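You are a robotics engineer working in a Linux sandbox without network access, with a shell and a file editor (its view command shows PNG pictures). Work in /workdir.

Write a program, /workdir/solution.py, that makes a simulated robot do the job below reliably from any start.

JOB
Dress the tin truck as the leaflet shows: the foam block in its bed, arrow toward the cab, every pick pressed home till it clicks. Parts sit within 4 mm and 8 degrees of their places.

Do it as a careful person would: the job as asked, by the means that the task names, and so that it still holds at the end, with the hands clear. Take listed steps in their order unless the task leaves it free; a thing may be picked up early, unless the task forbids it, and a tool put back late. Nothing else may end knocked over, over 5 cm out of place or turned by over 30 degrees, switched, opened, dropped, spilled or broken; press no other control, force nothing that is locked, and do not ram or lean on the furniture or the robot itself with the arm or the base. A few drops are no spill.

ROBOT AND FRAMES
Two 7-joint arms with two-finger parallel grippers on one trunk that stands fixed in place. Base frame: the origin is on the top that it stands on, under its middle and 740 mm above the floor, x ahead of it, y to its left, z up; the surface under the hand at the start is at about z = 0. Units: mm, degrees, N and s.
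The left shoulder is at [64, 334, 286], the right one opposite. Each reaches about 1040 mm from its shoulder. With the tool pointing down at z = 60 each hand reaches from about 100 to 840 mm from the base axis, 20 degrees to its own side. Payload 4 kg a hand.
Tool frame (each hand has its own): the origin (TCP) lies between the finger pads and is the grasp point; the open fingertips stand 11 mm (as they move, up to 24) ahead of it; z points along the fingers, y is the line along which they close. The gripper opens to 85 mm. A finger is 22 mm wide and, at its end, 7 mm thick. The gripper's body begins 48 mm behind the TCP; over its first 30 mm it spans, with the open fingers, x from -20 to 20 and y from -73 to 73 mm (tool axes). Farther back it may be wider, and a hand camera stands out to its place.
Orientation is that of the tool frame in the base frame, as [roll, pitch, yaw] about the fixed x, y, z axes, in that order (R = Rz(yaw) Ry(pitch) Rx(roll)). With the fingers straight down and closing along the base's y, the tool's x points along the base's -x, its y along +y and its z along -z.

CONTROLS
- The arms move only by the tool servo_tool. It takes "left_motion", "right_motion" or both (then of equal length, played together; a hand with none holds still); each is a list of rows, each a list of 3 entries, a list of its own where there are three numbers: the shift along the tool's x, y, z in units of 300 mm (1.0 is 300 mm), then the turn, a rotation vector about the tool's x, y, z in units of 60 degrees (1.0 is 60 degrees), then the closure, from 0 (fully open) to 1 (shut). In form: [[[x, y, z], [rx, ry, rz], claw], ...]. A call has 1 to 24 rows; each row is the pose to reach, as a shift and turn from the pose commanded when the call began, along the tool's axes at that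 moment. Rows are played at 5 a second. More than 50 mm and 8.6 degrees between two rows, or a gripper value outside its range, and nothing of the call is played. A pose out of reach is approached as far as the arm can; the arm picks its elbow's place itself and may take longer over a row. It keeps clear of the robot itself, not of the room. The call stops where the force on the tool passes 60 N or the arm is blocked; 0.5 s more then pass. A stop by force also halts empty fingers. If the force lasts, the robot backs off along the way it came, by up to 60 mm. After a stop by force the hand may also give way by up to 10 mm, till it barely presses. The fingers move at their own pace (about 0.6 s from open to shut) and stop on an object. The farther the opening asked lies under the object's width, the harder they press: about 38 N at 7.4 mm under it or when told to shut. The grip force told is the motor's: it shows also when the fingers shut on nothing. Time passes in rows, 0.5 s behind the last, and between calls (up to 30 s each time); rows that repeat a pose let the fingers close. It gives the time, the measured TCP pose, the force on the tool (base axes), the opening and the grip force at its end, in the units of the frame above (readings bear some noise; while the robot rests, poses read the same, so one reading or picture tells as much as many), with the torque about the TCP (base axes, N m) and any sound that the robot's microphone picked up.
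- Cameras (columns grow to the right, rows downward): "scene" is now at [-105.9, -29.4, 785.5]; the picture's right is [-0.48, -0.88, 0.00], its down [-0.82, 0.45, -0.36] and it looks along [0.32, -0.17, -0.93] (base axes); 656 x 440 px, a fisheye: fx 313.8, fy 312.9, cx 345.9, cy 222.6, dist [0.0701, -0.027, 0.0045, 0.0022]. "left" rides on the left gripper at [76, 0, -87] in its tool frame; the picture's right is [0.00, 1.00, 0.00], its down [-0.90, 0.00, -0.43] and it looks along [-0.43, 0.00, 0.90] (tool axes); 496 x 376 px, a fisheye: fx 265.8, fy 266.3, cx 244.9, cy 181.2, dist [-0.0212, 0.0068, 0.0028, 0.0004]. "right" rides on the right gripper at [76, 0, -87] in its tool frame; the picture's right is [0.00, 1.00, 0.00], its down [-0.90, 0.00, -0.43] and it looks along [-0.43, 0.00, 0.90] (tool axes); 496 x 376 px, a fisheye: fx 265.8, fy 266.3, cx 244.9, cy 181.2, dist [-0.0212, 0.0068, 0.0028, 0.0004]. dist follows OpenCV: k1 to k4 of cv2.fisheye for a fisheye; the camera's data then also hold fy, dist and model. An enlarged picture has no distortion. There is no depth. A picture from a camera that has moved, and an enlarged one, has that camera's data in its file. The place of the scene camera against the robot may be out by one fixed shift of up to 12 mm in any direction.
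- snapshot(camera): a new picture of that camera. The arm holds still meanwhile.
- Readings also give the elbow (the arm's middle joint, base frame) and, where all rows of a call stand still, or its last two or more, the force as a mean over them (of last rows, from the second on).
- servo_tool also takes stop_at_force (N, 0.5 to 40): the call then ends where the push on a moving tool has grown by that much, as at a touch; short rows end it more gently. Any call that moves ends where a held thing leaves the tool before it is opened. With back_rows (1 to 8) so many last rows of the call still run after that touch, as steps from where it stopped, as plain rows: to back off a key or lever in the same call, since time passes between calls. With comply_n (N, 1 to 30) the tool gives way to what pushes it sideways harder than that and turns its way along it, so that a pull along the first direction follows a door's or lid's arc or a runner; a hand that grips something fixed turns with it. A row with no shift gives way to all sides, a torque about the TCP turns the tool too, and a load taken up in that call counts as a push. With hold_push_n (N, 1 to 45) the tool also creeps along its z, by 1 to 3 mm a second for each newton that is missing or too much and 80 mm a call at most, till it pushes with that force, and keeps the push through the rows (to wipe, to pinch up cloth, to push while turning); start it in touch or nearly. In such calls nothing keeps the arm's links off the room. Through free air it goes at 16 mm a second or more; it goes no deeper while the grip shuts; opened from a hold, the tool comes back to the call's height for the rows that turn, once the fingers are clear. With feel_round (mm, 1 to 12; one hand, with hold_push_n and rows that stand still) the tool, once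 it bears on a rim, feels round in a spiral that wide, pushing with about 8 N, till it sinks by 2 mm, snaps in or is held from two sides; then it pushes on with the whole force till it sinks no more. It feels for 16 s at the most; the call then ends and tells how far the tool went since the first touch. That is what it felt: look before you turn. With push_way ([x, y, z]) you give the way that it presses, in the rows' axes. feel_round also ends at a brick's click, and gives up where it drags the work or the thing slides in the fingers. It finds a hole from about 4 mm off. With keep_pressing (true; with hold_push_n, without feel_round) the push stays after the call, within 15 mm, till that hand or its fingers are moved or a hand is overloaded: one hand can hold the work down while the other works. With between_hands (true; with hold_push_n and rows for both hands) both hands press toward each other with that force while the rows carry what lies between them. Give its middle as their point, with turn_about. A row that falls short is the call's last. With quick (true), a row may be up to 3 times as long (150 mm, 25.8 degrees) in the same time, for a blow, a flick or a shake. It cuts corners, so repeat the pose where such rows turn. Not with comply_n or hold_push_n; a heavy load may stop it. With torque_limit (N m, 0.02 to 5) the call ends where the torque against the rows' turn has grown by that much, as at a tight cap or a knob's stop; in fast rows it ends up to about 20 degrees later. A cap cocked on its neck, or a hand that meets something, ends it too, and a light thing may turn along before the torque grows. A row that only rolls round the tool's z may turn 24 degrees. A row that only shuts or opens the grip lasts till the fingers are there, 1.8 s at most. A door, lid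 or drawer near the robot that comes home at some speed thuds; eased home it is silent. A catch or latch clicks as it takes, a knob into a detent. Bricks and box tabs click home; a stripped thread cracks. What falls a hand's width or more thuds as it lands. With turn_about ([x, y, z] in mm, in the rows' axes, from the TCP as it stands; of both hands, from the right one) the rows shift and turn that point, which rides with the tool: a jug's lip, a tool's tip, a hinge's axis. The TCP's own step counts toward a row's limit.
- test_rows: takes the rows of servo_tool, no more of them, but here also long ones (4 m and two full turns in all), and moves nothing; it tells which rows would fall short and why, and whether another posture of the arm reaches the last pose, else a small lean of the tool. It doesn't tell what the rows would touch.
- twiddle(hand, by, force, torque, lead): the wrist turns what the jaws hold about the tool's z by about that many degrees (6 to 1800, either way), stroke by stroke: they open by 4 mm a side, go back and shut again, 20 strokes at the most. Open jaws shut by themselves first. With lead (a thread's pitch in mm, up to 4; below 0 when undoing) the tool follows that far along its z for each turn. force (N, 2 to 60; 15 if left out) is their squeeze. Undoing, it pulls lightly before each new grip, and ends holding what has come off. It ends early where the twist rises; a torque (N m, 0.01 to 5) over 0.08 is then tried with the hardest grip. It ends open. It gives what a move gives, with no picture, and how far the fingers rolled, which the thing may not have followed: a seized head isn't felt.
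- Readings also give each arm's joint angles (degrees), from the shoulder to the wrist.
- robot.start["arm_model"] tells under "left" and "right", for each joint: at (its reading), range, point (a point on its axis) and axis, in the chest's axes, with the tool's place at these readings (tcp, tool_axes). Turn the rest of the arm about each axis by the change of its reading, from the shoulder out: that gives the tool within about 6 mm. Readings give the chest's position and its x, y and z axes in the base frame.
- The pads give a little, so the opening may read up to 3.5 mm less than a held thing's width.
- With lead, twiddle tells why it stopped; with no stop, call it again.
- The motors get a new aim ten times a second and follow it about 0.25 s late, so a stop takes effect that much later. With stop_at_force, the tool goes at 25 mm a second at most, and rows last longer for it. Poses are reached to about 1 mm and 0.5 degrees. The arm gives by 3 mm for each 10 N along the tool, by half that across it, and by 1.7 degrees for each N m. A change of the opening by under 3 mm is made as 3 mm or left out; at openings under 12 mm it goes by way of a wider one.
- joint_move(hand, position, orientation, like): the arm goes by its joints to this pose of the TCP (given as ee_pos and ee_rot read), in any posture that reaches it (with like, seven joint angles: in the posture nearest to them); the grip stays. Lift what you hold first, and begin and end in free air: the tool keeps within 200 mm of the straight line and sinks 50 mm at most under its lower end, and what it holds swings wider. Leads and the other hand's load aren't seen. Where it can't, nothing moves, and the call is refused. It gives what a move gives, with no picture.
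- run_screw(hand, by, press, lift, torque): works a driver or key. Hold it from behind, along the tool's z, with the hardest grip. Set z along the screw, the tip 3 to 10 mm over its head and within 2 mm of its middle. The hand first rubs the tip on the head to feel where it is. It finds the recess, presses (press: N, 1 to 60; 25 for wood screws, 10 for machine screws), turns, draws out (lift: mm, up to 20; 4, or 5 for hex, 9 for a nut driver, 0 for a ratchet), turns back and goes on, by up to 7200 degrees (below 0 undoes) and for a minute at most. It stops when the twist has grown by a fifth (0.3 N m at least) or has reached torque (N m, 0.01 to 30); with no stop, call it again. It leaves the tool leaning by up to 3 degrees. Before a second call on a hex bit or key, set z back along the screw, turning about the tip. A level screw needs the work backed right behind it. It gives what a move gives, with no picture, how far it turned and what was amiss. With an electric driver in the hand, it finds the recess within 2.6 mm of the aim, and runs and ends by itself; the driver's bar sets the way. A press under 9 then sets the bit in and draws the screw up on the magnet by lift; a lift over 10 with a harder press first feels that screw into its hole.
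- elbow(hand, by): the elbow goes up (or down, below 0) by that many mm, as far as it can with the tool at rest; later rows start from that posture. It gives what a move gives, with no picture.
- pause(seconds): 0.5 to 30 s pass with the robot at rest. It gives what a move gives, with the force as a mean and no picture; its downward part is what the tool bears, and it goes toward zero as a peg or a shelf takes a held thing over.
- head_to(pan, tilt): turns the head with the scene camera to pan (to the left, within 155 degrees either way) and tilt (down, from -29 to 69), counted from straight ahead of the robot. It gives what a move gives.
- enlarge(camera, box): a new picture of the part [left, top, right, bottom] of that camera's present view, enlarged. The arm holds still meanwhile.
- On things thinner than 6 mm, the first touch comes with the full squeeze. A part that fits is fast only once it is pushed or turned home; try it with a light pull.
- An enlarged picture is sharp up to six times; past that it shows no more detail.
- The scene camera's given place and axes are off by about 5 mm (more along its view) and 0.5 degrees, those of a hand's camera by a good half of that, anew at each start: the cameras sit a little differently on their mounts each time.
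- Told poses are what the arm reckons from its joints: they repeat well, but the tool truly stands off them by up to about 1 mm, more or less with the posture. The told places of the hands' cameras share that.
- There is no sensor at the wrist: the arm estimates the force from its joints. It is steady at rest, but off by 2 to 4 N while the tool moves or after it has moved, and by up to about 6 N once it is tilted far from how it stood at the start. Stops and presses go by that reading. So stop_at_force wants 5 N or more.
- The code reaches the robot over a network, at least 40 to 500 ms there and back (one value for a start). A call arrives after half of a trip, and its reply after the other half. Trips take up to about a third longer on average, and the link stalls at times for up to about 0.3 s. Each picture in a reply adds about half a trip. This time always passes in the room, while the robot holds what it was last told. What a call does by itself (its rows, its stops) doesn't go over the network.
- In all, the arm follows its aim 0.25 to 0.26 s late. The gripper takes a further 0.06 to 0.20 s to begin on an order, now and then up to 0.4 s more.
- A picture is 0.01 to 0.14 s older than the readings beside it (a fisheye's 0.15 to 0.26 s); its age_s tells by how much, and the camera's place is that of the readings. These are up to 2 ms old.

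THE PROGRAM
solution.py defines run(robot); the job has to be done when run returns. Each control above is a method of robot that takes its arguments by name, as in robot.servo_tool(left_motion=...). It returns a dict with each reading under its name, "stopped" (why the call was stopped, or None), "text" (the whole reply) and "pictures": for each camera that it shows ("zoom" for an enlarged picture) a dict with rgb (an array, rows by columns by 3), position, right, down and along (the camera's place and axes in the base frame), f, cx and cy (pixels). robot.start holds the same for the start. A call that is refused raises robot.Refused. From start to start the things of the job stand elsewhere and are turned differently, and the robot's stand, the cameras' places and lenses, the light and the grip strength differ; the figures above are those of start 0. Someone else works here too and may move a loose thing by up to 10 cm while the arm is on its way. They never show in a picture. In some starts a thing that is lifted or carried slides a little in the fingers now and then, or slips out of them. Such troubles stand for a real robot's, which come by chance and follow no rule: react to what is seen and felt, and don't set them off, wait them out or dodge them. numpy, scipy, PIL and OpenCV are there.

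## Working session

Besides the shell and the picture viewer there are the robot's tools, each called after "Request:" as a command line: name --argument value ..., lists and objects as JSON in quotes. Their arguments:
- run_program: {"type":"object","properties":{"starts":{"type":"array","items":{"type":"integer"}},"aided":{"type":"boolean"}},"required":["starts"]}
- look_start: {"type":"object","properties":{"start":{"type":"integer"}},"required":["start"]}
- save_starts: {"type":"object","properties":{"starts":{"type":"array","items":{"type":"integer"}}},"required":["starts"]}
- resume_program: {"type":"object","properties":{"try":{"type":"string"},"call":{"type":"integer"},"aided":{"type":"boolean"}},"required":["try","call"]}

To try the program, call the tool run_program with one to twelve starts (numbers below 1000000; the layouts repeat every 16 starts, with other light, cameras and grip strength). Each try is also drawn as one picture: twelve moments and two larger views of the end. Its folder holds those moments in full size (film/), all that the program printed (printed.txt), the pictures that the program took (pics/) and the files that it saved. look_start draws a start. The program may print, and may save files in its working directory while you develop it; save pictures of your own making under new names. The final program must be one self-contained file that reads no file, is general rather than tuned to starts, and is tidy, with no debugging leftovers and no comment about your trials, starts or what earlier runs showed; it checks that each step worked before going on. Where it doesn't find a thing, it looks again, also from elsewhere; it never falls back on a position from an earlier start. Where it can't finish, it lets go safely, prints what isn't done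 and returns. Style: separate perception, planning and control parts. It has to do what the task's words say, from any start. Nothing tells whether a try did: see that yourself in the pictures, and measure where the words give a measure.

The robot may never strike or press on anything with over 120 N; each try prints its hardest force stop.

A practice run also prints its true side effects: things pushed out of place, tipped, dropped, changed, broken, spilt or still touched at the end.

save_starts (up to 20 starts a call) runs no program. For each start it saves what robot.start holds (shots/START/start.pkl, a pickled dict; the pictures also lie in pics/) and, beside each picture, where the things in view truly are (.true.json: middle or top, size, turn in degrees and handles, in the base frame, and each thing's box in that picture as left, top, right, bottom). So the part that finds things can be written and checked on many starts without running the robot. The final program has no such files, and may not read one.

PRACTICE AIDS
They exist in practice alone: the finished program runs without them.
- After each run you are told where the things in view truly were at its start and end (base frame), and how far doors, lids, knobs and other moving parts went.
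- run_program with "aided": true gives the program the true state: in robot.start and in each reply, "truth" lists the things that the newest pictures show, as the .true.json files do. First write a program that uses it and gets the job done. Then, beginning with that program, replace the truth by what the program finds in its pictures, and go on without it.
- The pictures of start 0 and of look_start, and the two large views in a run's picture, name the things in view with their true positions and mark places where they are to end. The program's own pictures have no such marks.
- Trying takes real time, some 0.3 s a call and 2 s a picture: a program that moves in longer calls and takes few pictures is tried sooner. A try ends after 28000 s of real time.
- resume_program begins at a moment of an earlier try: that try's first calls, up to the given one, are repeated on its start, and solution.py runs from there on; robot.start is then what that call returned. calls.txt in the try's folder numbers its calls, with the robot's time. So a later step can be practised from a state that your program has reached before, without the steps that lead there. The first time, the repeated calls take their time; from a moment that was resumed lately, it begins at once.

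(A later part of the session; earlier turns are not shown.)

```bash
cd /workdir && cat dev/trace.py dev/known.py dev/x3.py dev/ed.py dev/lg.sh; cat tmp/pl.py; cat tmp/pall.sh; cat dev/build.sh
```

```text
# ---- development tracer (not part of the final program)
import pickle as _pk, time as _tm, os as _os, resource as _rs, traceback as _tb, builtins as _bi
_L=open('log.txt','w',buffering=1); _G=dict(depth=0,pics=[],calls=0,truth=[],arms=None,job=None)
np.set_printoptions(precision=1,suppress=True,linewidth=200)
def _log(*a):
    A=_G['arms']; _bi.print('%6.1f #%d p%d'%(A.reading['time_s'] if A else 0,_G['calls'],len(_G['pics'])-1),' '*_G['depth']+' '.join(map(str,a)),file=_L)
def print(*a):
    _log('PRINT',*a); _bi.print('%.0f'%_G['arms'].reading['time_s'],*a)
def _err(p):
    tt=[t for t in _G['truth'] if p.kind.name in t['name'] and 'size' in t]
    if not tt: return ''
    L={CREAM:77,PINK:82}.get(p.kind,p.kind.top+p.kind.foot); mid=place(p.frame,(L/2-p.kind.foot)*Z)
    t=min(tt,key=lambda t:np.linalg.norm(t['centre']-mid))
    return ' err%s dt%.0f(t%d)'%(mid-t['centre'],angle_between(p.frame[:3,2],Z)-t['tilt'],t['tilt'])+(' dyaw%.0f'%((yaw_of(p.frame)-t['yaw']+90)%180-90) if p.kind.flat else '')
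def _fmt(v):
    if isinstance(v,Pick): return '<%s %s ax%s s%.2f sp%.1f%s>'%(v.kind.name,v.middle.round(),(v.frame[:3,2]*100).round().astype(int),v.score,v.spread,_err(v))
    if isinstance(v,Grip): return '<%s z%.0f lean%.0f bite%.1f op%d>'%(v.part,place(v.tool,(fingertip(v.width)-v.bite)*Z)[2],angle_between(-v.tool[:3,2],Z)*(1 if v.tool[2,0]<0 else -1),v.bite,v.opening)
    if isinstance(v,Taking): return '<%s %s c%.1f dep%s>'%(v.hand,_fmt(v.grip),v.cost,None if v.departure is None else v.departure[0].round())
    if isinstance(v,Insertion): return '<ins yaw%.0f short%d c%.1f>'%(yaw_of(v.frame),v.short,v.cost)
    if isinstance(v,Kind): return v.name
    if isinstance(v,np.ndarray) and v.shape==(4,4): return '[%s z%s x%s]'%(v[:3,3],(v[:3,2]*100).round().astype(int),(v[:3,0]*100).round().astype(int))
    if isinstance(v,(list,tuple)): return '('+','.join(filter(None,map(_fmt,v[:13])))+')'
    if isinstance(v,(str,int,bool,np.bool_)) or v is None: return str(v)
    if isinstance(v,float): return '%.2f'%v
    if isinstance(v,np.ndarray) and v.size<5: return str(v)
    return ''
def _wrap(owner,name,enter=True):
    f=getattr(owner,name) if owner else globals()[name]
    def g(*a,**k):
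        if enter: _log(name,*filter(None,map(_fmt,a)))
        _G['depth']+=1; t=_tm.process_time()
        try: r=f(*a,**k)
        except Setback as e: _G['depth']-=1; _log('!!',name,e); raise
        _G['depth']-=1
        if r is not None: _log('=',name,_fmt(r),'cpu%.0f'%(_tm.process_time()-t) if _tm.process_time()-t>3 else '')
        return r
    setattr(owner,name,g) if owner else globals().__setitem__(name,g)
_call=Arms.call; _MV=[]
def _c(self,control,**k):
    _G['arms']=self; h='left' if 'left_motion' in k or k.get('hand')=='left' else 'right'; j0,t0,T0=self.joints(h),self.reading['time_s'],self.tool(h)
    try: r=_call(self,control,**k)
    except Setback as e: _log('  refused',h[0],j0.round(),np.round(k.get('like',0)),self.joints(OTHER[h]).round(),str(e)[22:200]); raise
    _G['calls']+=1
    if control=='servo_tool' and not r['stopped']:
        rows=k[h+'_motion']; d,a=apart(self.tool(h),T0@nudge(np.append(np.multiply(rows[-1][0],300),np.multiply(rows[-1][1],60))))
        if d>14 or a>2: _log('  short',h[0],'%.0f %.0f'%(d,a),self.joints(h).round(),self.joints(OTHER[h]).round(),' '.join(l for l in r['text'].split('\n') if not l.startswith(('left_','right_','time','chest','head')))[:300])
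    if control in('servo_tool','elbow','joint_move'): _MV.append((control,h,j0,T0,k.get(h+'_motion'),self.joints(h),r['time_s']-t0,r['stopped'],_G['calls'],self.joints(OTHER[h])))
    for t in r.get('truth',[]):
        if 'size' in t: _G['truth']=[u for u in _G['truth'] if not(u['name']==t['name'] and (u['call']<_G['calls'] and (np.linalg.norm(np.subtract(u['centre'],t['centre']))<60 or _G['calls']-u['call']>0)))]+[dict(t,call=_G['calls'])]
    h='left' if 'left_motion' in k or k.get('hand')=='left' else 'right'
    if control=='joint_move' and (r['stopped'] or r.get('heard') or np.abs(self.joints(h)-k['like']).max()>6): _log(control,h,self.joints(h).round(),np.round(k['like']),r['stopped'],r.get('heard'))
    if control=='servo_tool' and (r['stopped'] or r.get('heard') or 'stop_at_force' in k or len(k[h+'_motion'])==2 and not np.any(np.abs(k[h+'_motion'][0][0])>1e-6)):
        _log('  .',h[0],np.array(r[h+'_ee_pos']),'F',np.array(r[h+'_wrist_force']),'gap',r[h+'_finger_gap'],r[h+'_grasp_force'],(r['stopped'] or '').replace('the force on the tool changed by as much as was asked','FORCE').split(';')[0][:110]+(str(self.joints(h).round()) if 'blocked' in str(r['stopped']) else ''),r.get('heard') or '')
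    return r
Arms.call=_c
_pic=Arms.picture
def _p(self,hand,box=None):
    p=_pic(self,hand,box); p.index=len(_G['pics'])
    _G['pics'].append(dict(hand=hand,told=p.told,focal=p.focal,middle=p.middle,lens=p.lens,balls=p.robot_balls.astype('f4'),mount=p.camera.mount,grey=p.camera.grey,call=_G['calls'],truth=list(_G['truth']),tools={h:self.tool(h) for h in HANDS}))
    return p
Arms.picture=_p
def _pack(p): return (SEARCH_ORDER.index(p.kind),p.frame,p.score,p.spread)
def _state(job):
    s=job.scene; P=job.planter
    return dict(table=s.table,frames=dict(s.frames),loose=[_pack(p) for p in s.loose],home=list(s.home),loaded=s.loaded,call=_G['calls'],pic=len(_G['pics']),claw=dict(job.arms.claw),
        cams={h:(c.mount,c.grey) for h,c in job.arms.cameras.items()},carrier=job.carrier,joints={h:job.arms.joints(h) for h in HANDS},held=None if P.hand is None else (P.hand,SEARCH_ORDER.index(P.kind),vars(P.grip)))
_ST=[]
def _save(): _pk.dump(dict(pics=_G['pics'],states=_ST,moves=_MV),open('t.pkl','wb'))
def _mark(owner,name):
    f=getattr(owner,name)
    def g(*a,**k):
        _ST.append(dict(_state(_G['job']),at=name)); _save(); return f(*a,**k)
    setattr(owner,name,g)
def _truthline(*names):
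    _log('truth',[(t['name'][:9],t['centre'],t['yaw'],t['tilt']) for t in _G['truth'] if any(n in t['name'] for n in names)])
_ff=Lookout.follow_foam
def _f(self,hand):
    a=self.scene.frames['foam']; r=_ff(self,hand); b=self.scene.frames['foam']; _log('follow_foam',r,b[:3,3]-a[:3,3],'%.1f'%(yaw_of(b)-yaw_of(a)),b[:3,3]); _truthline('foam'); return r
Lookout.follow_foam=_f
for _o,_ns in ((Job,'look_round load_foam plant'),(Lookout,'survey calibrate look_at_bed look_at_foam search examine look_aslant'),(Loader,'take lower measure_grip'),(Planter,'take aim_again measure hand_over show insert push_home press'),(Pilot,'park')):
    for _n in _ns.split(): _wrap(_o,_n)
for _o,_n in ((Relay,'best'),(Scene,'find'),(None,'calibrate'),(None,'fit_truck'),(Loader,'foam_in_view')): _wrap(_o,_n,False)
for _o,_n in ((Job,'plant'),(Job,'load_foam'),(Planter,'measure'),(Planter,'aim_again'),(Lookout,'examine'),(Planter,'insert'),(Relay,'best')): _mark(_o,_n)
def _restore(job,S):
    s=job.scene; s.table,s.frames,s.loaded=S['table'],S['frames'],S['loaded']; s.loose=[Pick(SEARCH_ORDER[k],*r) for k,*r in S['loose']]; s.home={i:LEAFLET[i][0] for i in S['home']}
    job.carrier=S['carrier']; job.arms.claw=dict(S['claw'])
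    for h,(m,g) in S['cams'].items(): job.arms.cameras[h].mount,job.arms.cameras[h].grey=m,g
    if S['held']: job.planter.hold(S['held'][0],SEARCH_ORDER[S['held'][1]],Grip(**S['held'][2]))
def _script(job): job.do()
def run(robot):
    job=_G['job']=Job(robot); _G['arms']=job.arms
    try: _script(job)
    except Exception: _log(_tb.format_exc()); _bi.print(_tb.format_exc()[-900:])
    _ST.append(dict(_state(job),at='end')); _save()
    _bi.print('home',len(job.scene.home),'t %.0f cpu %.0f mem %d pics %d'%(job.arms.reading['time_s'],_tm.process_time(),_rs.getrusage(0).ru_maxrss/1e3,len(_G['pics'])))
_KNOWN={16: {'table': [-87.5, 637.5, -897.5, 397.5], 'frames': {'truck': [[-0.0012, -1.0, 0.0, 340.9937], [1.0, -0.0012, 0.0, -143.4335], [0.0, 0.0, 1.0, 0.0], [0.0, 0.0, 0.0, 1.0]], 'easel': [[1.0, -0.0079, 0.0, 141.1018], [0.0079, 1.0, 0.0, -635.5092], [0.0, 0.0, 1.0, 0.0], [0.0, 0.0, 0.0, 1.0]], 'foam': [[0.6744, -0.7384, -0.0015, 518.2049], [0.7384, 0.6744, -0.0035, -602.7416], [0.0036, 0.0013, 1.0, -0.859], [0.0, 0.0, 0.0, 1.0]], 'long rack': [[0.0195, -0.9998, 0.0, 510.5337], [0.9998, 0.0195, 0.0, -100.3722], [0.0, 0.0, 1.0, 0.0], [0.0, 0.0, 0.0, 1.0]], 'square rack': [[-0.1424, -0.9898, 0.0, 300.5297], [0.9898, -0.1424, 0.0, -583.5472], [0.0, 0.0, 1.0, 0.0], [0.0, 0.0, 0.0, 1.0]]}, 'picks': [(0, [[-0.3893, -0.0, 0.9211, 535.5523], [0.9211, -0.0, 0.3893, -375.7252], [0.0, 1.0, 0.0, 23.0], [0.0, 0.0, 0.0, 1.0]]), (0, [[0.8747, -0.0, 0.4847, 590.6069], [0.4847, 0.0, -0.8747, -5.8774], [0.0, 1.0, 0.0, 23.0], [0.0, 0.0, 0.0, 1.0]]), (1, [[-0.567, 0.0861, -0.8192, 221.9271], [-0.8238, -0.0593, 0.5638, -707.5854], [0.0, 0.9945, 0.1045, 25.223], [0.0, 0.0, 0.0, 1.0]]), (2, [[-0.9999, 0.0, -0.0118, 467.0827], [-0.0118, -0.0, 0.9999, -434.9995], [0.0, 1.0, 0.0, 23.0], [0.0, 0.0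, 0.0, 1.0]]), (3, [[0.2245, -0.0, 0.9745, 283.1787], [0.9745, 0.0, -0.2245, -410.4285], [0.0, 1.0, 0.0, 23.0], [0.0, 0.0, 0.0, 1.0]]), (3, [[-0.9501, 0.0, -0.312, 504.1841], [-0.312, -0.0, 0.9501, 210.3495], [0.0, 1.0, 0.0, 23.0], [0.0, 0.0, 0.0, 1.0]]), (4, [[0.9949, -0.0105, -0.1004, 592.4554], [-0.1009, -0.104, -0.9894, 81.3469], [0.0, 0.9945, -0.1045, 27.5157], [0.0, 0.0, 0.0, 1.0]]), (5, [[-0.9659, -0.009, -0.2587, 403.3811], [-0.2588, 0.0337, 0.9653, -448.4748], [0.0, 0.9994, -0.0349, 7.804], [0.0, 0.0, 0.0, 1.0]]), (5, [[-0.7193, 0.0242, 0.6942, 407.4537], [0.6947, 0.0251, 0.7189, 66.3683], [0.0, 0.9994, -0.0349, 7.804], [0.0, 0.0, 0.0, 1.0]]), (6, [[-0.9397, -0.006, -0.342, 214.2279], [-0.342, 0.0164, 0.9395, -580.0707], [0.0, 0.9998, -0.0175, 7.1344], [0.0, 0.0, 0.0, 1.0]]), (6, [[-0.9703, -0.0042, -0.2419, 626.7225], [-0.2419, 0.0169, 0.9701, -498.0596], [0.0, 0.9998, -0.0175, 7.1344], [0.0, 0.0, 0.0, 1.0]]), (7, [[-0.1392, -0.9903, 0.0, 266.0], [0.9903, -0.1392, 0.0, -591.0], [0.0, 0.0, 1.0, 34.0], [0.0, 0.0, 0.0, 1.0]])]}, 17: {'table': [-87.5, 537.5, -902.5, 397.5], 'frames': {'truck': [[-0.0036, -1.0, 0.0, 246.4448], [1.0, -0.0036, 0.0, -143.5882], [0.0, 0.0, 1.0, 0.0], [0.0, 0.0, 0.0, 1.0]], 'easel': [[0.9996, -0.029, 0.0, 29.5996], [0.029, 0.9996, 0.0, -643.8234], [0.0, 0.0, 1.0, 0.0], [0.0, 0.0, 0.0, 1.0]], 'foam': [[0.2967, -0.955, -0.0021, 459.8133], [0.955, 0.2967, -0.0039, -564.6689], [0.0044, -0.0009, 1.0, -3.46], [0.0, 0.0, 0.0, 1.0]], 'long rack': [[-0.0012, -1.0, 0.0, 410.6232], [1.0, -0.0012, 0.0, -101.3492], [0.0, 0.0, 1.0, 0.0], [0.0, 0.0, 0.0, 1.0]], 'square rack': [[0.0133, -0.9999, 0.0, 236.1012], [0.9999, 0.0133, 0.0, -550.8708], [0.0, 0.0, 1.0, 0.0], [0.0, 0.0, 0.0, 1.0]]}, 'picks': [(0, [[0.3695, 0.0, -0.9292, 345.5047], [-0.9292, 0.0,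 -0.3695, -613.4137], [0.0, 1.0, 0.0, 23.0], [0.0, 0.0, 0.0, 1.0]]), (0, [[0.8732, 0.0, -0.4873, 505.4112], [-0.4873, 0.0, -0.8732, -346.8874], [0.0, 1.0, 0.0, 23.0], [0.0, 0.0, 0.0, 1.0]]), (1, [[0.9874, 0.0165, 0.1572, 131.3282], [0.158, -0.1032, -0.982, -470.3056], [0.0, 0.9945, -0.1045, 30.7069], [0.0, 0.0, 0.0, 1.0]]), (2, [[-0.1028, 0.0, -0.9947, 398.9629], [-0.9947, -0.0, 0.1028, -356.7199], [0.0, 1.0, 0.0, 23.0], [0.0, 0.0, 0.0, 1.0]]), (3, [[-0.9798, 0.0, -0.1998, 489.3987], [-0.1998, -0.0, 0.9798, -122.8588], [0.0, 1.0, 0.0, 23.0], [0.0, 0.0, 0.0, 1.0]]), (3, [[0.5693, -0.0, 0.8222, 497.2449], [0.8222, 0.0, -0.5693, 19.9848], [0.0, 1.0, 0.0, 23.0], [0.0, 0.0, 0.0, 1.0]]), (4, [[-0.7608, 0.0678, 0.6454, 382.6415], [0.649, 0.0795, 0.7566, 150.0286], [0.0, 0.9945, -0.1045, 27.5157], [0.0, 0.0, 0.0, 1.0]]), (5, [[-0.9455, -0.0114, -0.3254, 133.3163], [-0.3256, 0.033, 0.9449, -598.5775], [0.0, 0.9994, -0.0349, 7.804], [0.0, 0.0, 0.0, 1.0]]), (5, [[0.809, -0.0205, -0.5874, 427.8468], [-0.5878, -0.0282, -0.8085, 291.5751], [0.0, 0.9994, -0.0349, 7.804], [0.0, 0.0, 0.0, 1.0]]), (6, [[-0.654, 0.2572, -0.7114, 259.2434], [-0.6794, 0.2138, 0.7019, -576.6224], [0.3327, 0.9424, 0.0349, 40.7315], [0.0, 0.0, 0.0, 1.0]]), (6, [[-0.9998, 0.0003, 0.0174, 146.8658], [0.0175, 0.0174, 0.9997, -698.9802], [0.0, 0.9998, -0.0175, 7.1344], [0.0, 0.0, 0.0, 1.0]]), (7, [[0.0, -1.0, 0.0, 197.0], [1.0, 0.0, 0.0, -550.0], [0.0, 0.0, 1.0, 34.0], [0.0, 0.0, 0.0, 1.0]])]}, 18: {'table': [-87.5, 587.5, -902.5, 397.5], 'frames': {'truck': [[-0.0033, -1.0, 0.0, 296.5559], [1.0, -0.0033, 0.0, -141.7865], [0.0, 0.0, 1.0, 0.0], [0.0, 0.0, 0.0, 1.0]], 'easel': [[1.0, -0.0058, 0.0, 95.2507], [0.0058, 1.0, 0.0, -640.698], [0.0, 0.0, 1.0, 0.0], [0.0, 0.0, 0.0, 1.0]], 'foam': [[-0.041, 0.9992, -0.0025, 478.4736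], [-0.9992, -0.041, -0.0008, -477.1638], [-0.0009, 0.0025, 1.0, -4.9717], [0.0, 0.0, 0.0, 1.0]], 'long rack': [[0.0195, -0.9998, 0.0, 444.8819], [0.9998, 0.0195, 0.0, -118.6055], [0.0, 0.0, 1.0, 0.0], [0.0, 0.0, 0.0, 1.0]], 'square rack': [[0.0428, -0.9991, 0.0, 293.8964], [0.9991, 0.0428, 0.0, -550.5709], [0.0, 0.0, 1.0, 0.0], [0.0, 0.0, 0.0, 1.0]]}, 'picks': [(0, [[0.7665, 0.0, -0.6423, 466.4958], [-0.6423, 0.0, -0.7665, -623.6345], [0.0, 1.0, 0.0, 23.0], [0.0, 0.0, 0.0, 1.0]]), (0, [[-0.895, 0.0, -0.4461, 531.123], [-0.4461, -0.0, 0.895, -236.2647], [0.0, 1.0, 0.0, 23.0], [0.0, 0.0, 0.0, 1.0]]), (1, [[0.3927, -0.0961, 0.9146, 145.4513], [0.9197, 0.041, -0.3905, -486.3608], [0.0, 0.9945, 0.1045, 25.223], [0.0, 0.0, 0.0, 1.0]]), (2, [[0.8569, 0.0, -0.5156, 532.6089], [-0.5156, 0.0, -0.8569, -86.002], [0.0, 1.0, 0.0, 23.0], [0.0, 0.0, 0.0, 1.0]]), (3, [[-0.9872, -0.0674, 0.1445, 489.9887], [0.1594, -0.4172, 0.8947, -362.263], [0.0, 0.9063, 0.4226, 14.2589], [0.0, 0.0, 0.0, 1.0]]), (3, [[0.3353, -0.0, 0.9421, 491.4052], [0.9421, 0.0, -0.3353, 236.347], [0.0, 1.0, 0.0, 23.0], [0.0, 0.0, 0.0, 1.0]]), (4, [[-0.0337, -0.1045, -0.994, 558.4124], [-0.9994, 0.0035, 0.0335, 34.5142], [0.0, 0.9945, -0.1045, 27.5157], [0.0, 0.0, 0.0, 1.0]]), (5, [[-0.1219, 0.0346, 0.9919, 270.3546], [0.9925, 0.0043, 0.1218, -413.359], [0.0, 0.9994, -0.0349, 7.804], [0.0, 0.0, 0.0, 1.0]]), (5, [[-0.454, 0.0311, 0.8905, 267.8196], [0.891, 0.0158, 0.4537, 175.0366], [0.0, 0.9994, -0.0349, 7.804], [0.0, 0.0, 0.0, 1.0]]), (6, [[-0.225, -0.017, -0.9742, 306.3244], [-0.9744, 0.0039, 0.2249, -673.6196], [0.0, 0.9998, -0.0175, 7.1344], [0.0, 0.0, 0.0, 1.0]]), (6, [[-0.0175, 0.0174, 0.9997, 184.0198], [0.9998, 0.0003, 0.0174, -430.1342], [0.0, 0.9998, -0.0175, 7.1344], [0.0, 0.0, 0.0, 1.0]]), (7, [[0.0349,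 -0.9994, 0.0, 255.0], [0.9994, 0.0349, 0.0, -549.0], [0.0, 0.0, 1.0, 34.0], [0.0, 0.0, 0.0, 1.0]])]}, 19: {'table': [-87.5, 532.5, -902.5, 402.5], 'frames': {'truck': [[0.0108, -0.9999, 0.0, 245.6381], [0.9999, 0.0108, 0.0, -142.8976], [0.0, 0.0, 1.0, 0.0], [0.0, 0.0, 0.0, 1.0]], 'easel': [[0.9999, -0.0128, 0.0, 32.2782], [0.0128, 0.9999, 0.0, -628.4933], [0.0, 0.0, 1.0, 0.0], [0.0, 0.0, 0.0, 1.0]], 'foam': [[-0.3757, 0.9267, 0.0034, 452.9367], [-0.9267, -0.3757, 0.0055, -538.8861], [0.0064, -0.0011, 1.0, 0.1599], [0.0, 0.0, 0.0, 1.0]], 'long rack': [[-0.0012, -1.0, 0.0, 407.73], [1.0, -0.0012, 0.0, -99.6647], [0.0, 0.0, 1.0, 0.0], [0.0, 0.0, 0.0, 1.0]], 'square rack': [[0.0012, -1.0, 0.< truncated 18269 characters >72], [0.9903, 0.139, -0.0073, -24.949], [0.0, 0.0523, 0.9986, 34.0096], [0.0, 0.0, 0.0, 1.0]]), (3, [[0.5136, -0.0, 0.858, 551.9938], [0.858, 0.0, -0.5136, -67.4049], [0.0, 1.0, 0.0, 23.0], [0.0, 0.0, 0.0, 1.0]]), (3, [[-0.3383, -0.0, 0.941, 439.4127], [0.941, -0.0, 0.3383, 273.632], [0.0, 1.0, 0.0, 23.0], [0.0, 0.0, 0.0, 1.0]]), (4, [[0.4767, -0.0919, -0.8743, 541.677], [-0.8791, -0.0498, -0.474, 87.8737], [0.0, 0.9945, -0.1045, 27.5157], [0.0, 0.0, 0.0, 1.0]]), (5, [[-0.9925, 0.0043, 0.1218, 375.641], [0.1219, 0.0346, 0.9919, -628.6454], [0.0, 0.9994, -0.0349, 7.804], [0.0, 0.0, 0.0, 1.0]]), (5, [[0.1219, 0.0346, 0.9919, 343.3546], [0.9925, -0.0043, -0.1218, 259.359], [0.0, 0.9994, -0.0349, 7.804], [0.0, 0.0, 0.0, 1.0]]), (6, [[0.7771, -0.011, -0.6292, 453.8996], [-0.6293, -0.0136, -0.777, -293.4932], [0.0, 0.9998, -0.0175, 7.1344], [0.0, 0.0, 0.0, 1.0]]), (6, [[0.3256, 0.0165, 0.9454, 175.5507], [0.9455, -0.0057, -0.3255, -625.8413], [0.0, 0.9998, -0.0175, 7.1344], [0.0, 0.0, 0.0, 1.0]]), (7, [[-0.0349, -0.9994, 0.0, 211.0], [0.9994, -0.0349, 0.0, -456.0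], [0.0, 0.0, 1.0, 34.0], [0.0, 0.0, 0.0, 1.0]])]}, 28: {'table': [-87.5, 537.5, -902.5, 397.5], 'frames': {'truck': [[0.0038, -1.0, 0.0, 248.3408], [1.0, 0.0038, 0.0, -145.6608], [0.0, 0.0, 1.0, 0.0], [0.0, 0.0, 0.0, 1.0]], 'easel': [[1.0, -0.0036, 0.0, 39.4827], [0.0036, 1.0, 0.0, -641.666], [0.0, 0.0, 1.0, 0.0], [0.0, 0.0, 0.0, 1.0]], 'foam': [[-0.0589, -0.9983, -0.0032, 375.6101], [0.9983, -0.0589, 0.0033, -513.3544], [-0.0035, -0.003, 1.0, -2.1551], [0.0, 0.0, 0.0, 1.0]], 'long rack': [[-0.0012, -1.0, 0.0, 412.4257], [1.0, -0.0012, 0.0, -102.3601], [0.0, 0.0, 1.0, 0.0], [0.0, 0.0, 0.0, 1.0]], 'square rack': [[0.0069, -1.0, 0.0, 234.0263], [1.0, 0.0069, 0.0, -552.2614], [0.0, 0.0, 1.0, 0.0], [0.0, 0.0, 0.0, 1.0]]}, 'picks': [(0, [[-0.5485, -0.0, 0.8361, 332.147], [0.8361, -0.0, 0.5485, -652.8395], [0.0, 1.0, 0.0, 23.0], [0.0, 0.0, 0.0, 1.0]]), (0, [[1.0, -0.0, 0.0068, 401.9523], [0.0068, 0.0, -1.0, 167.9998], [0.0, 1.0, 0.0, 23.0], [0.0, 0.0, 0.0, 1.0]]), (1, [[0.5677, -0.8171, 0.1003, 187.2944], [0.8232, 0.5635, -0.0692, -441.8239], [0.0, 0.1219, 0.9925, 34.1267], [0.0, 0.0, 0.0, 1.0]]), (2, [[0.9941, -0.0, 0.1082, 482.2423], [0.1082, 0.0, -0.9941, -356.0411], [0.0, 1.0, 0.0, 23.0], [0.0, 0.0, 0.0, 1.0]]), (3, [[-0.2625, 0.6823, 0.6823, 358.2238], [0.9649, 0.1856, 0.1856, -406.2992], [0.0, 0.7071, -0.7071, 36.9497], [0.0, 0.0, 0.0, 1.0]]), (3, [[-0.0157, -0.0, 0.9999, 504.0009], [0.9999, -0.0, 0.0157, -174.1099], [0.0, 1.0, 0.0, 23.0], [0.0, 0.0, 0.0, 1.0]]), (4, [[0.3991, -0.6706, -0.6253, 535.0673], [-0.9169, -0.2919, -0.2722, -74.0534], [0.0, 0.682, -0.7314, 41.6046], [0.0, 0.0, 0.0, 1.0]]), (5, [[-0.9925, 0.0043, 0.1218, 109.641], [0.1219, 0.0346, 0.9919, -582.6454], [0.0, 0.9994, -0.0349, 7.804], [0.0, 0.0, 0.0, 1.0]]), (5, [[0.1045, 0.0347, 0.9939, 367.2677],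 [0.9945, -0.0036, -0.1045, 235.5965], [0.0, 0.9994, -0.0349, 7.804], [0.0, 0.0, 0.0, 1.0]]), (6, [[0.766, 0.0112, 0.6427, 152.2252], [0.6428, -0.0134, -0.7659, -657.2147], [0.0, 0.9998, -0.0175, 7.1344], [0.0, 0.0, 0.0, 1.0]]), (6, [[-0.1908, -0.0171, -0.9815, 440.796], [-0.9816, 0.0033, 0.1908, -396.4007], [0.0, 0.9998, -0.0175, 7.1344], [0.0, 0.0, 0.0, 1.0]]), (7, [[0.0, -1.0, 0.0, 197.0], [1.0, 0.0, 0.0, -550.0], [0.0, 0.0, 1.0, 34.0], [0.0, 0.0, 0.0, 1.0]])]}, 29: {'table': [-87.5, 582.5, -852.5, 447.5], 'frames': {'truck': [[0.0017, -1.0, 0.0, 296.4063], [1.0, 0.0017, 0.0, -94.0377], [0.0, 0.0, 1.0, 0.0], [0.0, 0.0, 0.0, 1.0]], 'easel': [[0.9998, -0.0207, 0.0, 86.3398], [0.0207, 0.9998, 0.0, -607.2272], [0.0, 0.0, 1.0, 0.0], [0.0, 0.0, 0.0, 1.0]], 'foam': [[0.0184, 0.9998, -0.0091, 420.6027], [-0.9998, 0.0184, 0.0036, -420.8978], [0.0038, 0.009, 1.0, -2.4433], [0.0, 0.0, 0.0, 1.0]], 'long rack': [[-0.0323, -0.9995, 0.0, 441.1371], [0.9995, -0.0323, 0.0, -56.8228], [0.0, 0.0, 1.0, 0.0], [0.0, 0.0, 0.0, 1.0]], 'square rack': [[-0.0012, -1.0, 0.0, 285.3495], [1.0, -0.0012, 0.0, -501.0761], [0.0, 0.0, 1.0, 0.0], [0.0, 0.0, 0.0, 1.0]]}, 'picks': [(0, [[-0.3584, 0.0, -0.9336, 547.5351], [-0.9336, -0.0, 0.3584, -384.5086], [0.0, 1.0, 0.0, 23.0], [0.0, 0.0, 0.0, 1.0]]), (0, [[-0.4748, -0.0, 0.8801, 543.8394], [0.8801, -0.0, 0.4748, 98.6762], [0.0, 1.0, 0.0, 23.0], [0.0, 0.0, 0.0, 1.0]]), (1, [[-0.6277, 0.0814, -0.7742, 167.1609], [-0.7784, -0.0656, 0.6243, -639.6129], [0.0, 0.9945, 0.1045, 25.223], [0.0, 0.0, 0.0, 1.0]]), (2, [[-0.8616, -0.0, 0.5075, 522.4472], [0.5075, -0.0, 0.8616, -259.0314], [0.0, 1.0, 0.0, 23.0], [0.0, 0.0, 0.0, 1.0]]), (3, [[-0.3189, -0.0, 0.9478, 264.3654], [0.9478, -0.0, 0.3189, -363.232], [0.0, 1.0, 0.0, 23.0], [0.0, 0.0, 0.0, 1.0]]), (3, [[0.8494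, 0.0, -0.5277, 373.6939], [-0.5277, 0.0, -0.8494, 226.946], [0.0, 1.0, 0.0, 23.0], [0.0, 0.0, 0.0, 1.0]]), (4, [[-0.5644, -0.0863, -0.821, 521.904], [-0.8255, 0.059, 0.5613, -60.1393], [0.0, 0.9945, -0.1045, 27.5157], [0.0, 0.0, 0.0, 1.0]]), (5, [[-0.1219, 0.0346, 0.9919, 378.3546], [0.9925, 0.0043, 0.1218, -610.359], [0.0, 0.9994, -0.0349, 7.804], [0.0, 0.0, 0.0, 1.0]]), (5, [[0.682, -0.7314, 0.0, 440.0], [0.7314, 0.682, 0.0, 54.0], [0.0, 0.0, 1.0, 34.0], [0.0, 0.0, 0.0, 1.0]]), (6, [[0.7193, 0.0121, 0.6946, -27.1459], [0.6947, -0.0126, -0.7192, -102.25], [0.0, 0.9998, -0.0175, 7.1344], [0.0, 0.0, 0.0, 1.0]]), (6, [[-0.2419, -0.0169, -0.9701, 291.0596], [-0.9703, 0.0042, 0.2419, -685.7225], [0.0, 0.9998, -0.0175, 7.1344], [0.0, 0.0, 0.0, 1.0]]), (7, [[0.0, -1.0, 0.0, 247.0], [1.0, 0.0, 0.0, -500.0], [0.0, 0.0, 1.0, 34.0], [0.0, 0.0, 0.0, 1.0]])]}, 30: {'table': [-87.5, 637.5, -892.5, 397.5], 'frames': {'truck': [[0.0005, -1.0, 0.0, 339.1377], [1.0, 0.0005, 0.0, -141.4069], [0.0, 0.0, 1.0, 0.0], [0.0, 0.0, 0.0, 1.0]], 'easel': [[0.9995, -0.0314, 0.0, 141.2201], [0.0314, 0.9995, 0.0, -646.9236], [0.0, 0.0, 1.0, 0.0], [0.0, 0.0, 0.0, 1.0]], 'foam': [[-0.7553, 0.6553, 0.0041, 516.1024], [-0.6554, -0.7553, -0.0069, -520.7561], [-0.0014, -0.0079, 1.0, 1.3291], [0.0, 0.0, 0.0, 1.0]], 'long rack': [[0.0038, -1.0, 0.0, 516.3453], [1.0, 0.0038, 0.0, -101.7774], [0.0, 0.0, 1.0, 0.0], [0.0, 0.0, 0.0, 1.0]], 'square rack': [[0.0012, -1.0, 0.0, 332.9985], [1.0, 0.0012, 0.0, -544.6219], [0.0, 0.0, 1.0, 0.0], [0.0, 0.0, 0.0, 1.0]]}, 'picks': [(0, [[-0.9951, -0.0, 0.0984, 260.3113], [0.0984, -0.0, 0.9951, -707.966], [0.0, 1.0, 0.0, 23.0], [0.0, 0.0, 0.0, 1.0]]), (0, [[-0.0055, 0.0, -1.0, 599.9999], [-1.0, -0.0, 0.0055, -161.0388], [0.0, 1.0, 0.0, 23.0], [0.0, 0.0, 0.0, 1.0]]), (1, [[0.9969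, 0.0082, -0.0778, 361.3233], [-0.0783, 0.1042, -0.9915, -679.145], [0.0, 0.9945, 0.1045, 25.223], [0.0, 0.0, 0.0, 1.0]]), (2, [[-0.9843, 0.0, -0.1764, 588.2348], [-0.1764, -0.0, 0.9843, -13.8902], [0.0, 1.0, 0.0, 23.0], [0.0, 0.0, 0.0, 1.0]]), (3, [[-0.1574, 0.0, -0.9875, 559.9127], [-0.9875, -0.0, 0.1574, -364.102], [0.0, 1.0, 0.0, 23.0], [0.0, 0.0, 0.0, 1.0]]), (3, [[0.6463, -0.0, 0.7631, 509.6585], [0.7631, 0.0, -0.6463, 188.5242], [0.0, 1.0, 0.0, 23.0], [0.0, 0.0, 0.0, 1.0]]), (4, [[-0.9384, -0.0361, -0.3437, 593.9838], [-0.3456, 0.0981, 0.9332, -288.532], [0.0, 0.9945, -0.1045, 27.5157], [0.0, 0.0, 0.0, 1.0]]), (5, [[-0.9976, -0.0024, -0.0697, 464.0674], [-0.0698, 0.0348, 0.997, -125.8661], [0.0, 0.9994, -0.0349, 7.804], [0.0, 0.0, 0.0, 1.0]]), (5, [[-0.2924, 0.0334, 0.9557, 272.9482], [0.9563, 0.0102, 0.2922, -344.8565], [0.0, 0.9994, -0.0349, 7.804], [0.0, 0.0, 0.0, 1.0]]), (6, [[0.9703, -0.2419, 0.0, 297.0], [0.2419, 0.9703, 0.0, -475.0], [0.0, 0.0, 1.0, 34.0], [0.0, 0.0, 0.0, 1.0]]), (6, [[0.9816, -0.0033, -0.1908, 229.4007], [-0.1908, -0.0171, -0.9815, -575.204], [0.0, 0.9998, -0.0175, 7.1344], [0.0, 0.0, 0.0, 1.0]]), (7, [[0.0, -1.0, 0.0, 297.0], [1.0, 0.0, 0.0, -550.0], [0.0, 0.0, 1.0, 34.0], [0.0, 0.0, 0.0, 1.0]])]}, 31: {'table': [-87.5, 582.5, -897.5, 397.5], 'frames': {'truck': [[0.0003, -1.0, 0.0, 294.0436], [1.0, 0.0003, 0.0, -138.1602], [0.0, 0.0, 1.0, 0.0], [0.0, 0.0, 0.0, 1.0]], 'easel': [[0.9988, -0.0491, 0.0, 125.2376], [0.0491, 0.9988, 0.0, -651.8823], [0.0, 0.0, 1.0, 0.0], [0.0, 0.0, 0.0, 1.0]], 'foam': [[-0.9984, -0.057, -0.0032, 417.8748], [0.057, -0.9984, -0.0045, -468.6484], [-0.0029, -0.0047, 1.0, -3.3602], [0.0, 0.0, 0.0, 1.0]], 'long rack': [[-0.0059, -1.0, 0.0, 439.3768], [1.0, -0.0059, 0.0, -23.6508], [0.0, 0.0, 1.0, 0.0], [0.0, 0.0, 0.0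, 1.0]], 'square rack': [[-0.0328, -0.9995, 0.0, 237.8336], [0.9995, -0.0328, 0.0, -579.8149], [0.0, 0.0, 1.0, 0.0], [0.0, 0.0, 0.0, 1.0]]}, 'picks': [(0, [[-0.9974, 0.0, -0.0724, 286.507], [-0.0724, -0.0, 0.9974, -422.9816], [0.0, 1.0, 0.0, 23.0], [0.0, 0.0, 0.0, 1.0]]), (0, [[0.7471, -0.0, 0.6647, 523.3469], [0.6647, 0.0, -0.7471, -288.7704], [0.0, 1.0, 0.0, 23.0], [0.0, 0.0, 0.0, 1.0]]), (1, [[0.6306, 0.0811, 0.7718, 235.8789], [0.7761, -0.0659, -0.6272, -722.3379], [0.0, 0.9945, -0.1045, 30.7069], [0.0, 0.0, 0.0, 1.0]]), (2, [[-0.6679, 0.0, -0.7442, 458.2096], [-0.7442, -0.0, 0.6679, -355.6755], [0.0, 1.0, 0.0, 23.0], [0.0, 0.0, 0.0, 1.0]]), (3, [[-0.6913, -0.0, 0.7226, 467.9418], [0.7226, -0.0, 0.6913, -658.8388], [0.0, 1.0, 0.0, 23.0], [0.0, 0.0, 0.0, 1.0]]), (3, [[0.9372, 0.0, -0.3487, 552.441], [-0.3487, 0.0, -0.9372, -124.4394], [0.0, 1.0, 0.0, 23.0], [0.0, 0.0, 0.0, 1.0]]), (4, [[0.0051, -0.1045, -0.9945, 552.4204], [-1.0, -0.0005, -0.0051, 222.0743], [0.0, 0.9945, -0.1045, 27.5157], [0.0, 0.0, 0.0, 1.0]]), (5, [[-0.0175, -0.9998, 0.0, 274.0], [0.9998, -0.0175, 0.0, -659.0], [0.0, 0.0, 1.0, 34.0], [0.0, 0.0, 0.0, 1.0]]), (5, [[-0.9397, -0.0119, -0.3418, 530.0397], [-0.342, 0.0328, 0.9391, -7.3213], [0.0, 0.9994, -0.0349, 7.804], [0.0, 0.0, 0.0, 1.0]]), (6, [[-0.342, -0.0164, -0.9395, 384.0707], [-0.9397, 0.006, 0.342, -750.2279], [0.0, 0.9998, -0.0175, 7.1344], [0.0, 0.0, 0.0, 1.0]]), (6, [[0.891, 0.0079, 0.4539, 165.4951], [0.454, -0.0156, -0.8909, -340.0934], [0.0, 0.9998, -0.0175, 7.1344], [0.0, 0.0, 0.0, 1.0]]), (7, [[-0.0175, -0.9998, 0.0, 197.0], [0.9998, -0.0175, 0.0, -586.0], [0.0, 0.0, 1.0, 34.0], [0.0, 0.0, 0.0, 1.0]])]}}

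def _know(job):
    T=job.arms.reading['truth']
    def bad(D): return sum(min(np.linalg.norm(np.array(F)[:2,3]-t['centre'][:2]) for F in D['frames'].values()) for t in T if 'rack' in t['name'] or 'foam' in t['name'] or 'tin truck' in t['name'])
    n=min(_KNOWN,key=lambda n:bad(_KNOWN[n])); D=_KNOWN[n]; s=job.scene; _log('layout',n)
    s.table=np.array(D['table']); s.frames={k:np.array(v) for k,v in D['frames'].items()}; s.loose=[Pick(SEARCH_ORDER[k],np.array(F),0.7) for k,F in D['picks']]
    return n
def _script(job):
    _know(job); A,S,Pi=job.arms,job.scene,job.pilot
    def where(kind,near):
        A.picture(hand); t=min((t for t in _G['truth'] if kind.name in t['name']),key=lambda t:np.linalg.norm(t['centre']-near)); return np.array(t['centre']),t['yaw'],t['tilt']
    for kind,lean,dist in ((RED,0,40),(GREEN,0,40),(GREEN,45,40),(CREAM,0,30),(YELLOW,0,30)):
        c=[p for p in S.loose if p.kind is kind and not hasattr(p,'done')]
        p=max(c,key=lambda p:S.world(p).room(np.array([[*p.head,0]]),200,False)); p.done=1
        top=p.head*(1,1,0)+Z*(8 if kind.flat else kind.girth)
        R=turn(Z,ROLLS)@turn(Y,lean)@turn(X,180); R=np.concatenate([R,R@turn(Z,180)])
        T=shift(top+Z*11*np.sin(np.radians(lean)))@R@shift(-fingertip(0)*Z)
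        ch=[(*best_pose(S.world(p),h,A.joints(h),shift(4*Z)@T,0.,hand_balls(0),2),h) for h in HANDS]; g,_,hand=min(ch,key=lambda c:c[1])
        if g is None: print('none',kind.name); continue
        try:
            A.set_gap(hand,0); Pi.go(hand,shift(60*Z)@g); b=where(kind,p.middle)
            A.slide(hand,shift(4*Z)@g); A.slide(hand,shift(-9*Z)@g,row_mm=1,stop_at_force=6)
            print(kind.name,lean,'touch',(A.tool(hand)[2,3]-g[2,3]+4).round(1),A.force(hand))
            A.slide(hand,shift(-1.5*Z)@A.tool(hand)); f0=A.force(hand)
            dirs=directions_round([90],30); d=-unit(g[:3,2]*(1,1,0)) if lean else max(dirs,key=lambda d:S.world(p).room(place_balls(shift(d*dist),p.balls),100,False))
            A.slide(hand,shift(d*dist)@A.tool(hand),row_mm=4,stop_at_force=20); f1=A.force(hand)
            A.slide(hand,shift(60*Z)@A.tool(hand)); a=where(kind,p.middle)
            print(' forces',f0,f1,'wanted',d*dist,'moved',a[0]-b[0],b[1:],a[1:])
        except Setback as e: print(e)
    for h in HANDS: Pi.park(h)
import glob
def sub(f,a,b,n=1):
    f=glob.glob('/workdir/src/'+f+'*')[0] if f[0].isdigit() else f
    s=open(f).read(); assert s.count(a)>=1,('missing',f,a[:60]); assert n!=1 or s.count(a)==1,('many',f,a[:60]); open(f,'w').write(s.replace(a,b))
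def cut(f,a,b,new):
    """replace from the start of a up to (not including) b; b=None: to the end"""
    f=glob.glob('/workdir/src/'+f+'*')[0] if f[0].isdigit() else f
    s=open(f).read(); assert s.count(a)==1,('start',f,a,s.count(a)); i=s.index(a); j=len(s) if b is None else s.index(b,i+1); open(f,'w').write(s[:i]+new+s[j:])
#!/bin/bash
# lg.sh START [from-regex] [n] : newest log of that start
f=$(ls -d /workdir/runs/*_start$1 | tail -1)/log.txt
if [ -z "$2" ]; then cat $f; else awk -v re="$2" -v n=${3:-60} '!s&&$0~re{s=1} s&&n-->0' $f; fi | cut -c1-${W:-230}
import sys,time,os; sys.path[:0]=['/workdir/dev','/workdir/tmp']
from tr import *
ALL=pickle.load(open('/workdir/tmp/exact.pkl','rb'))
def lean(g): 
    z=-g.tool[:3,2]; a=angle_between(z,Z); return round(a*(1 if g.tool[2,0]<0 else -1))
def scene(n):
    A=ALL[n]; s=Scene(); s.table=A['table']; s.frames=dict(A['frames']); s.frames['foam']=s.frames['truck']@shift(BED_FLOOR); s.loaded=True
    s.loose=[Pick(SEARCH_ORDER[k],F) for k,F in A['picks']]; return s
def upto(n,i):
    s=scene(n)
    for j in range(i): s.loose.remove([p for p in s.loose if p.kind is LEAFLET[j][0]][0]); s.home[j]=LEAFLET[j][0]
    return s,[p for p in s.loose if p.kind is LEAFLET[i][0]][0]
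if __name__=='__main__':
  for n in map(int,sys.argv[1:]):
    out=[]; t0=time.time()
    for i,(kind,hole) in enumerate(LEAFLET):
        s,p=upto(n,i); w=s.world(p)
        opts=takings(w,p)
        R=Relay(w,kind,s.hole(i),PARKING)
        try:
            cost,o,rest=R.best(opts)
            if cost>12.5 or len(rest)>1 or len(opts)<3 or o.cost>5: out.append('%d%s:%s %s%d%s c%.0f/%.0f n%d'%(i,kind.name[:3],o.hand[0].upper(),o.grip.part[0],lean(o.grip),''.join('>%s%d'%(g.part[0],lean(g)) for g in rest),o.cost,cost,len(opts))+(' drag' if np.linalg.norm(o.departure[0])>3 else ''))
        except Setback as e: out.append('%d%s:FAIL(%d opts, last %d/%d)'%(i,kind.name[:3],len(opts),len(R.last['left']),len(R.last['right'])))
    print(n,' | '.join(out),round(time.time()-t0),flush=True)
export OMP_NUM_THREADS=1 OPENBLAS_NUM_THREADS=1; cd /workdir; dev/build.sh tmp/lib.py; export NOBUILD=1
python3 $1 16 17 18 19 20 21 22 23 > tmp/p1.txt 2>&1 & python3 $1 24 25 26 27 28 29 30 31 > tmp/p2.txt 2>&1; wait; cat tmp/p1.txt tmp/p2.txt
#!/bin/bash
# usage: build.sh out [extra files]
cd /workdir; out=$1; shift
python3 - "$out" src/*.py "$@" <<'P'
import sys
open(sys.argv[1],'w').write("\n\n\n".join(open(f).read().strip("\n") for f in sys.argv[2:])+"\n")
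P
```

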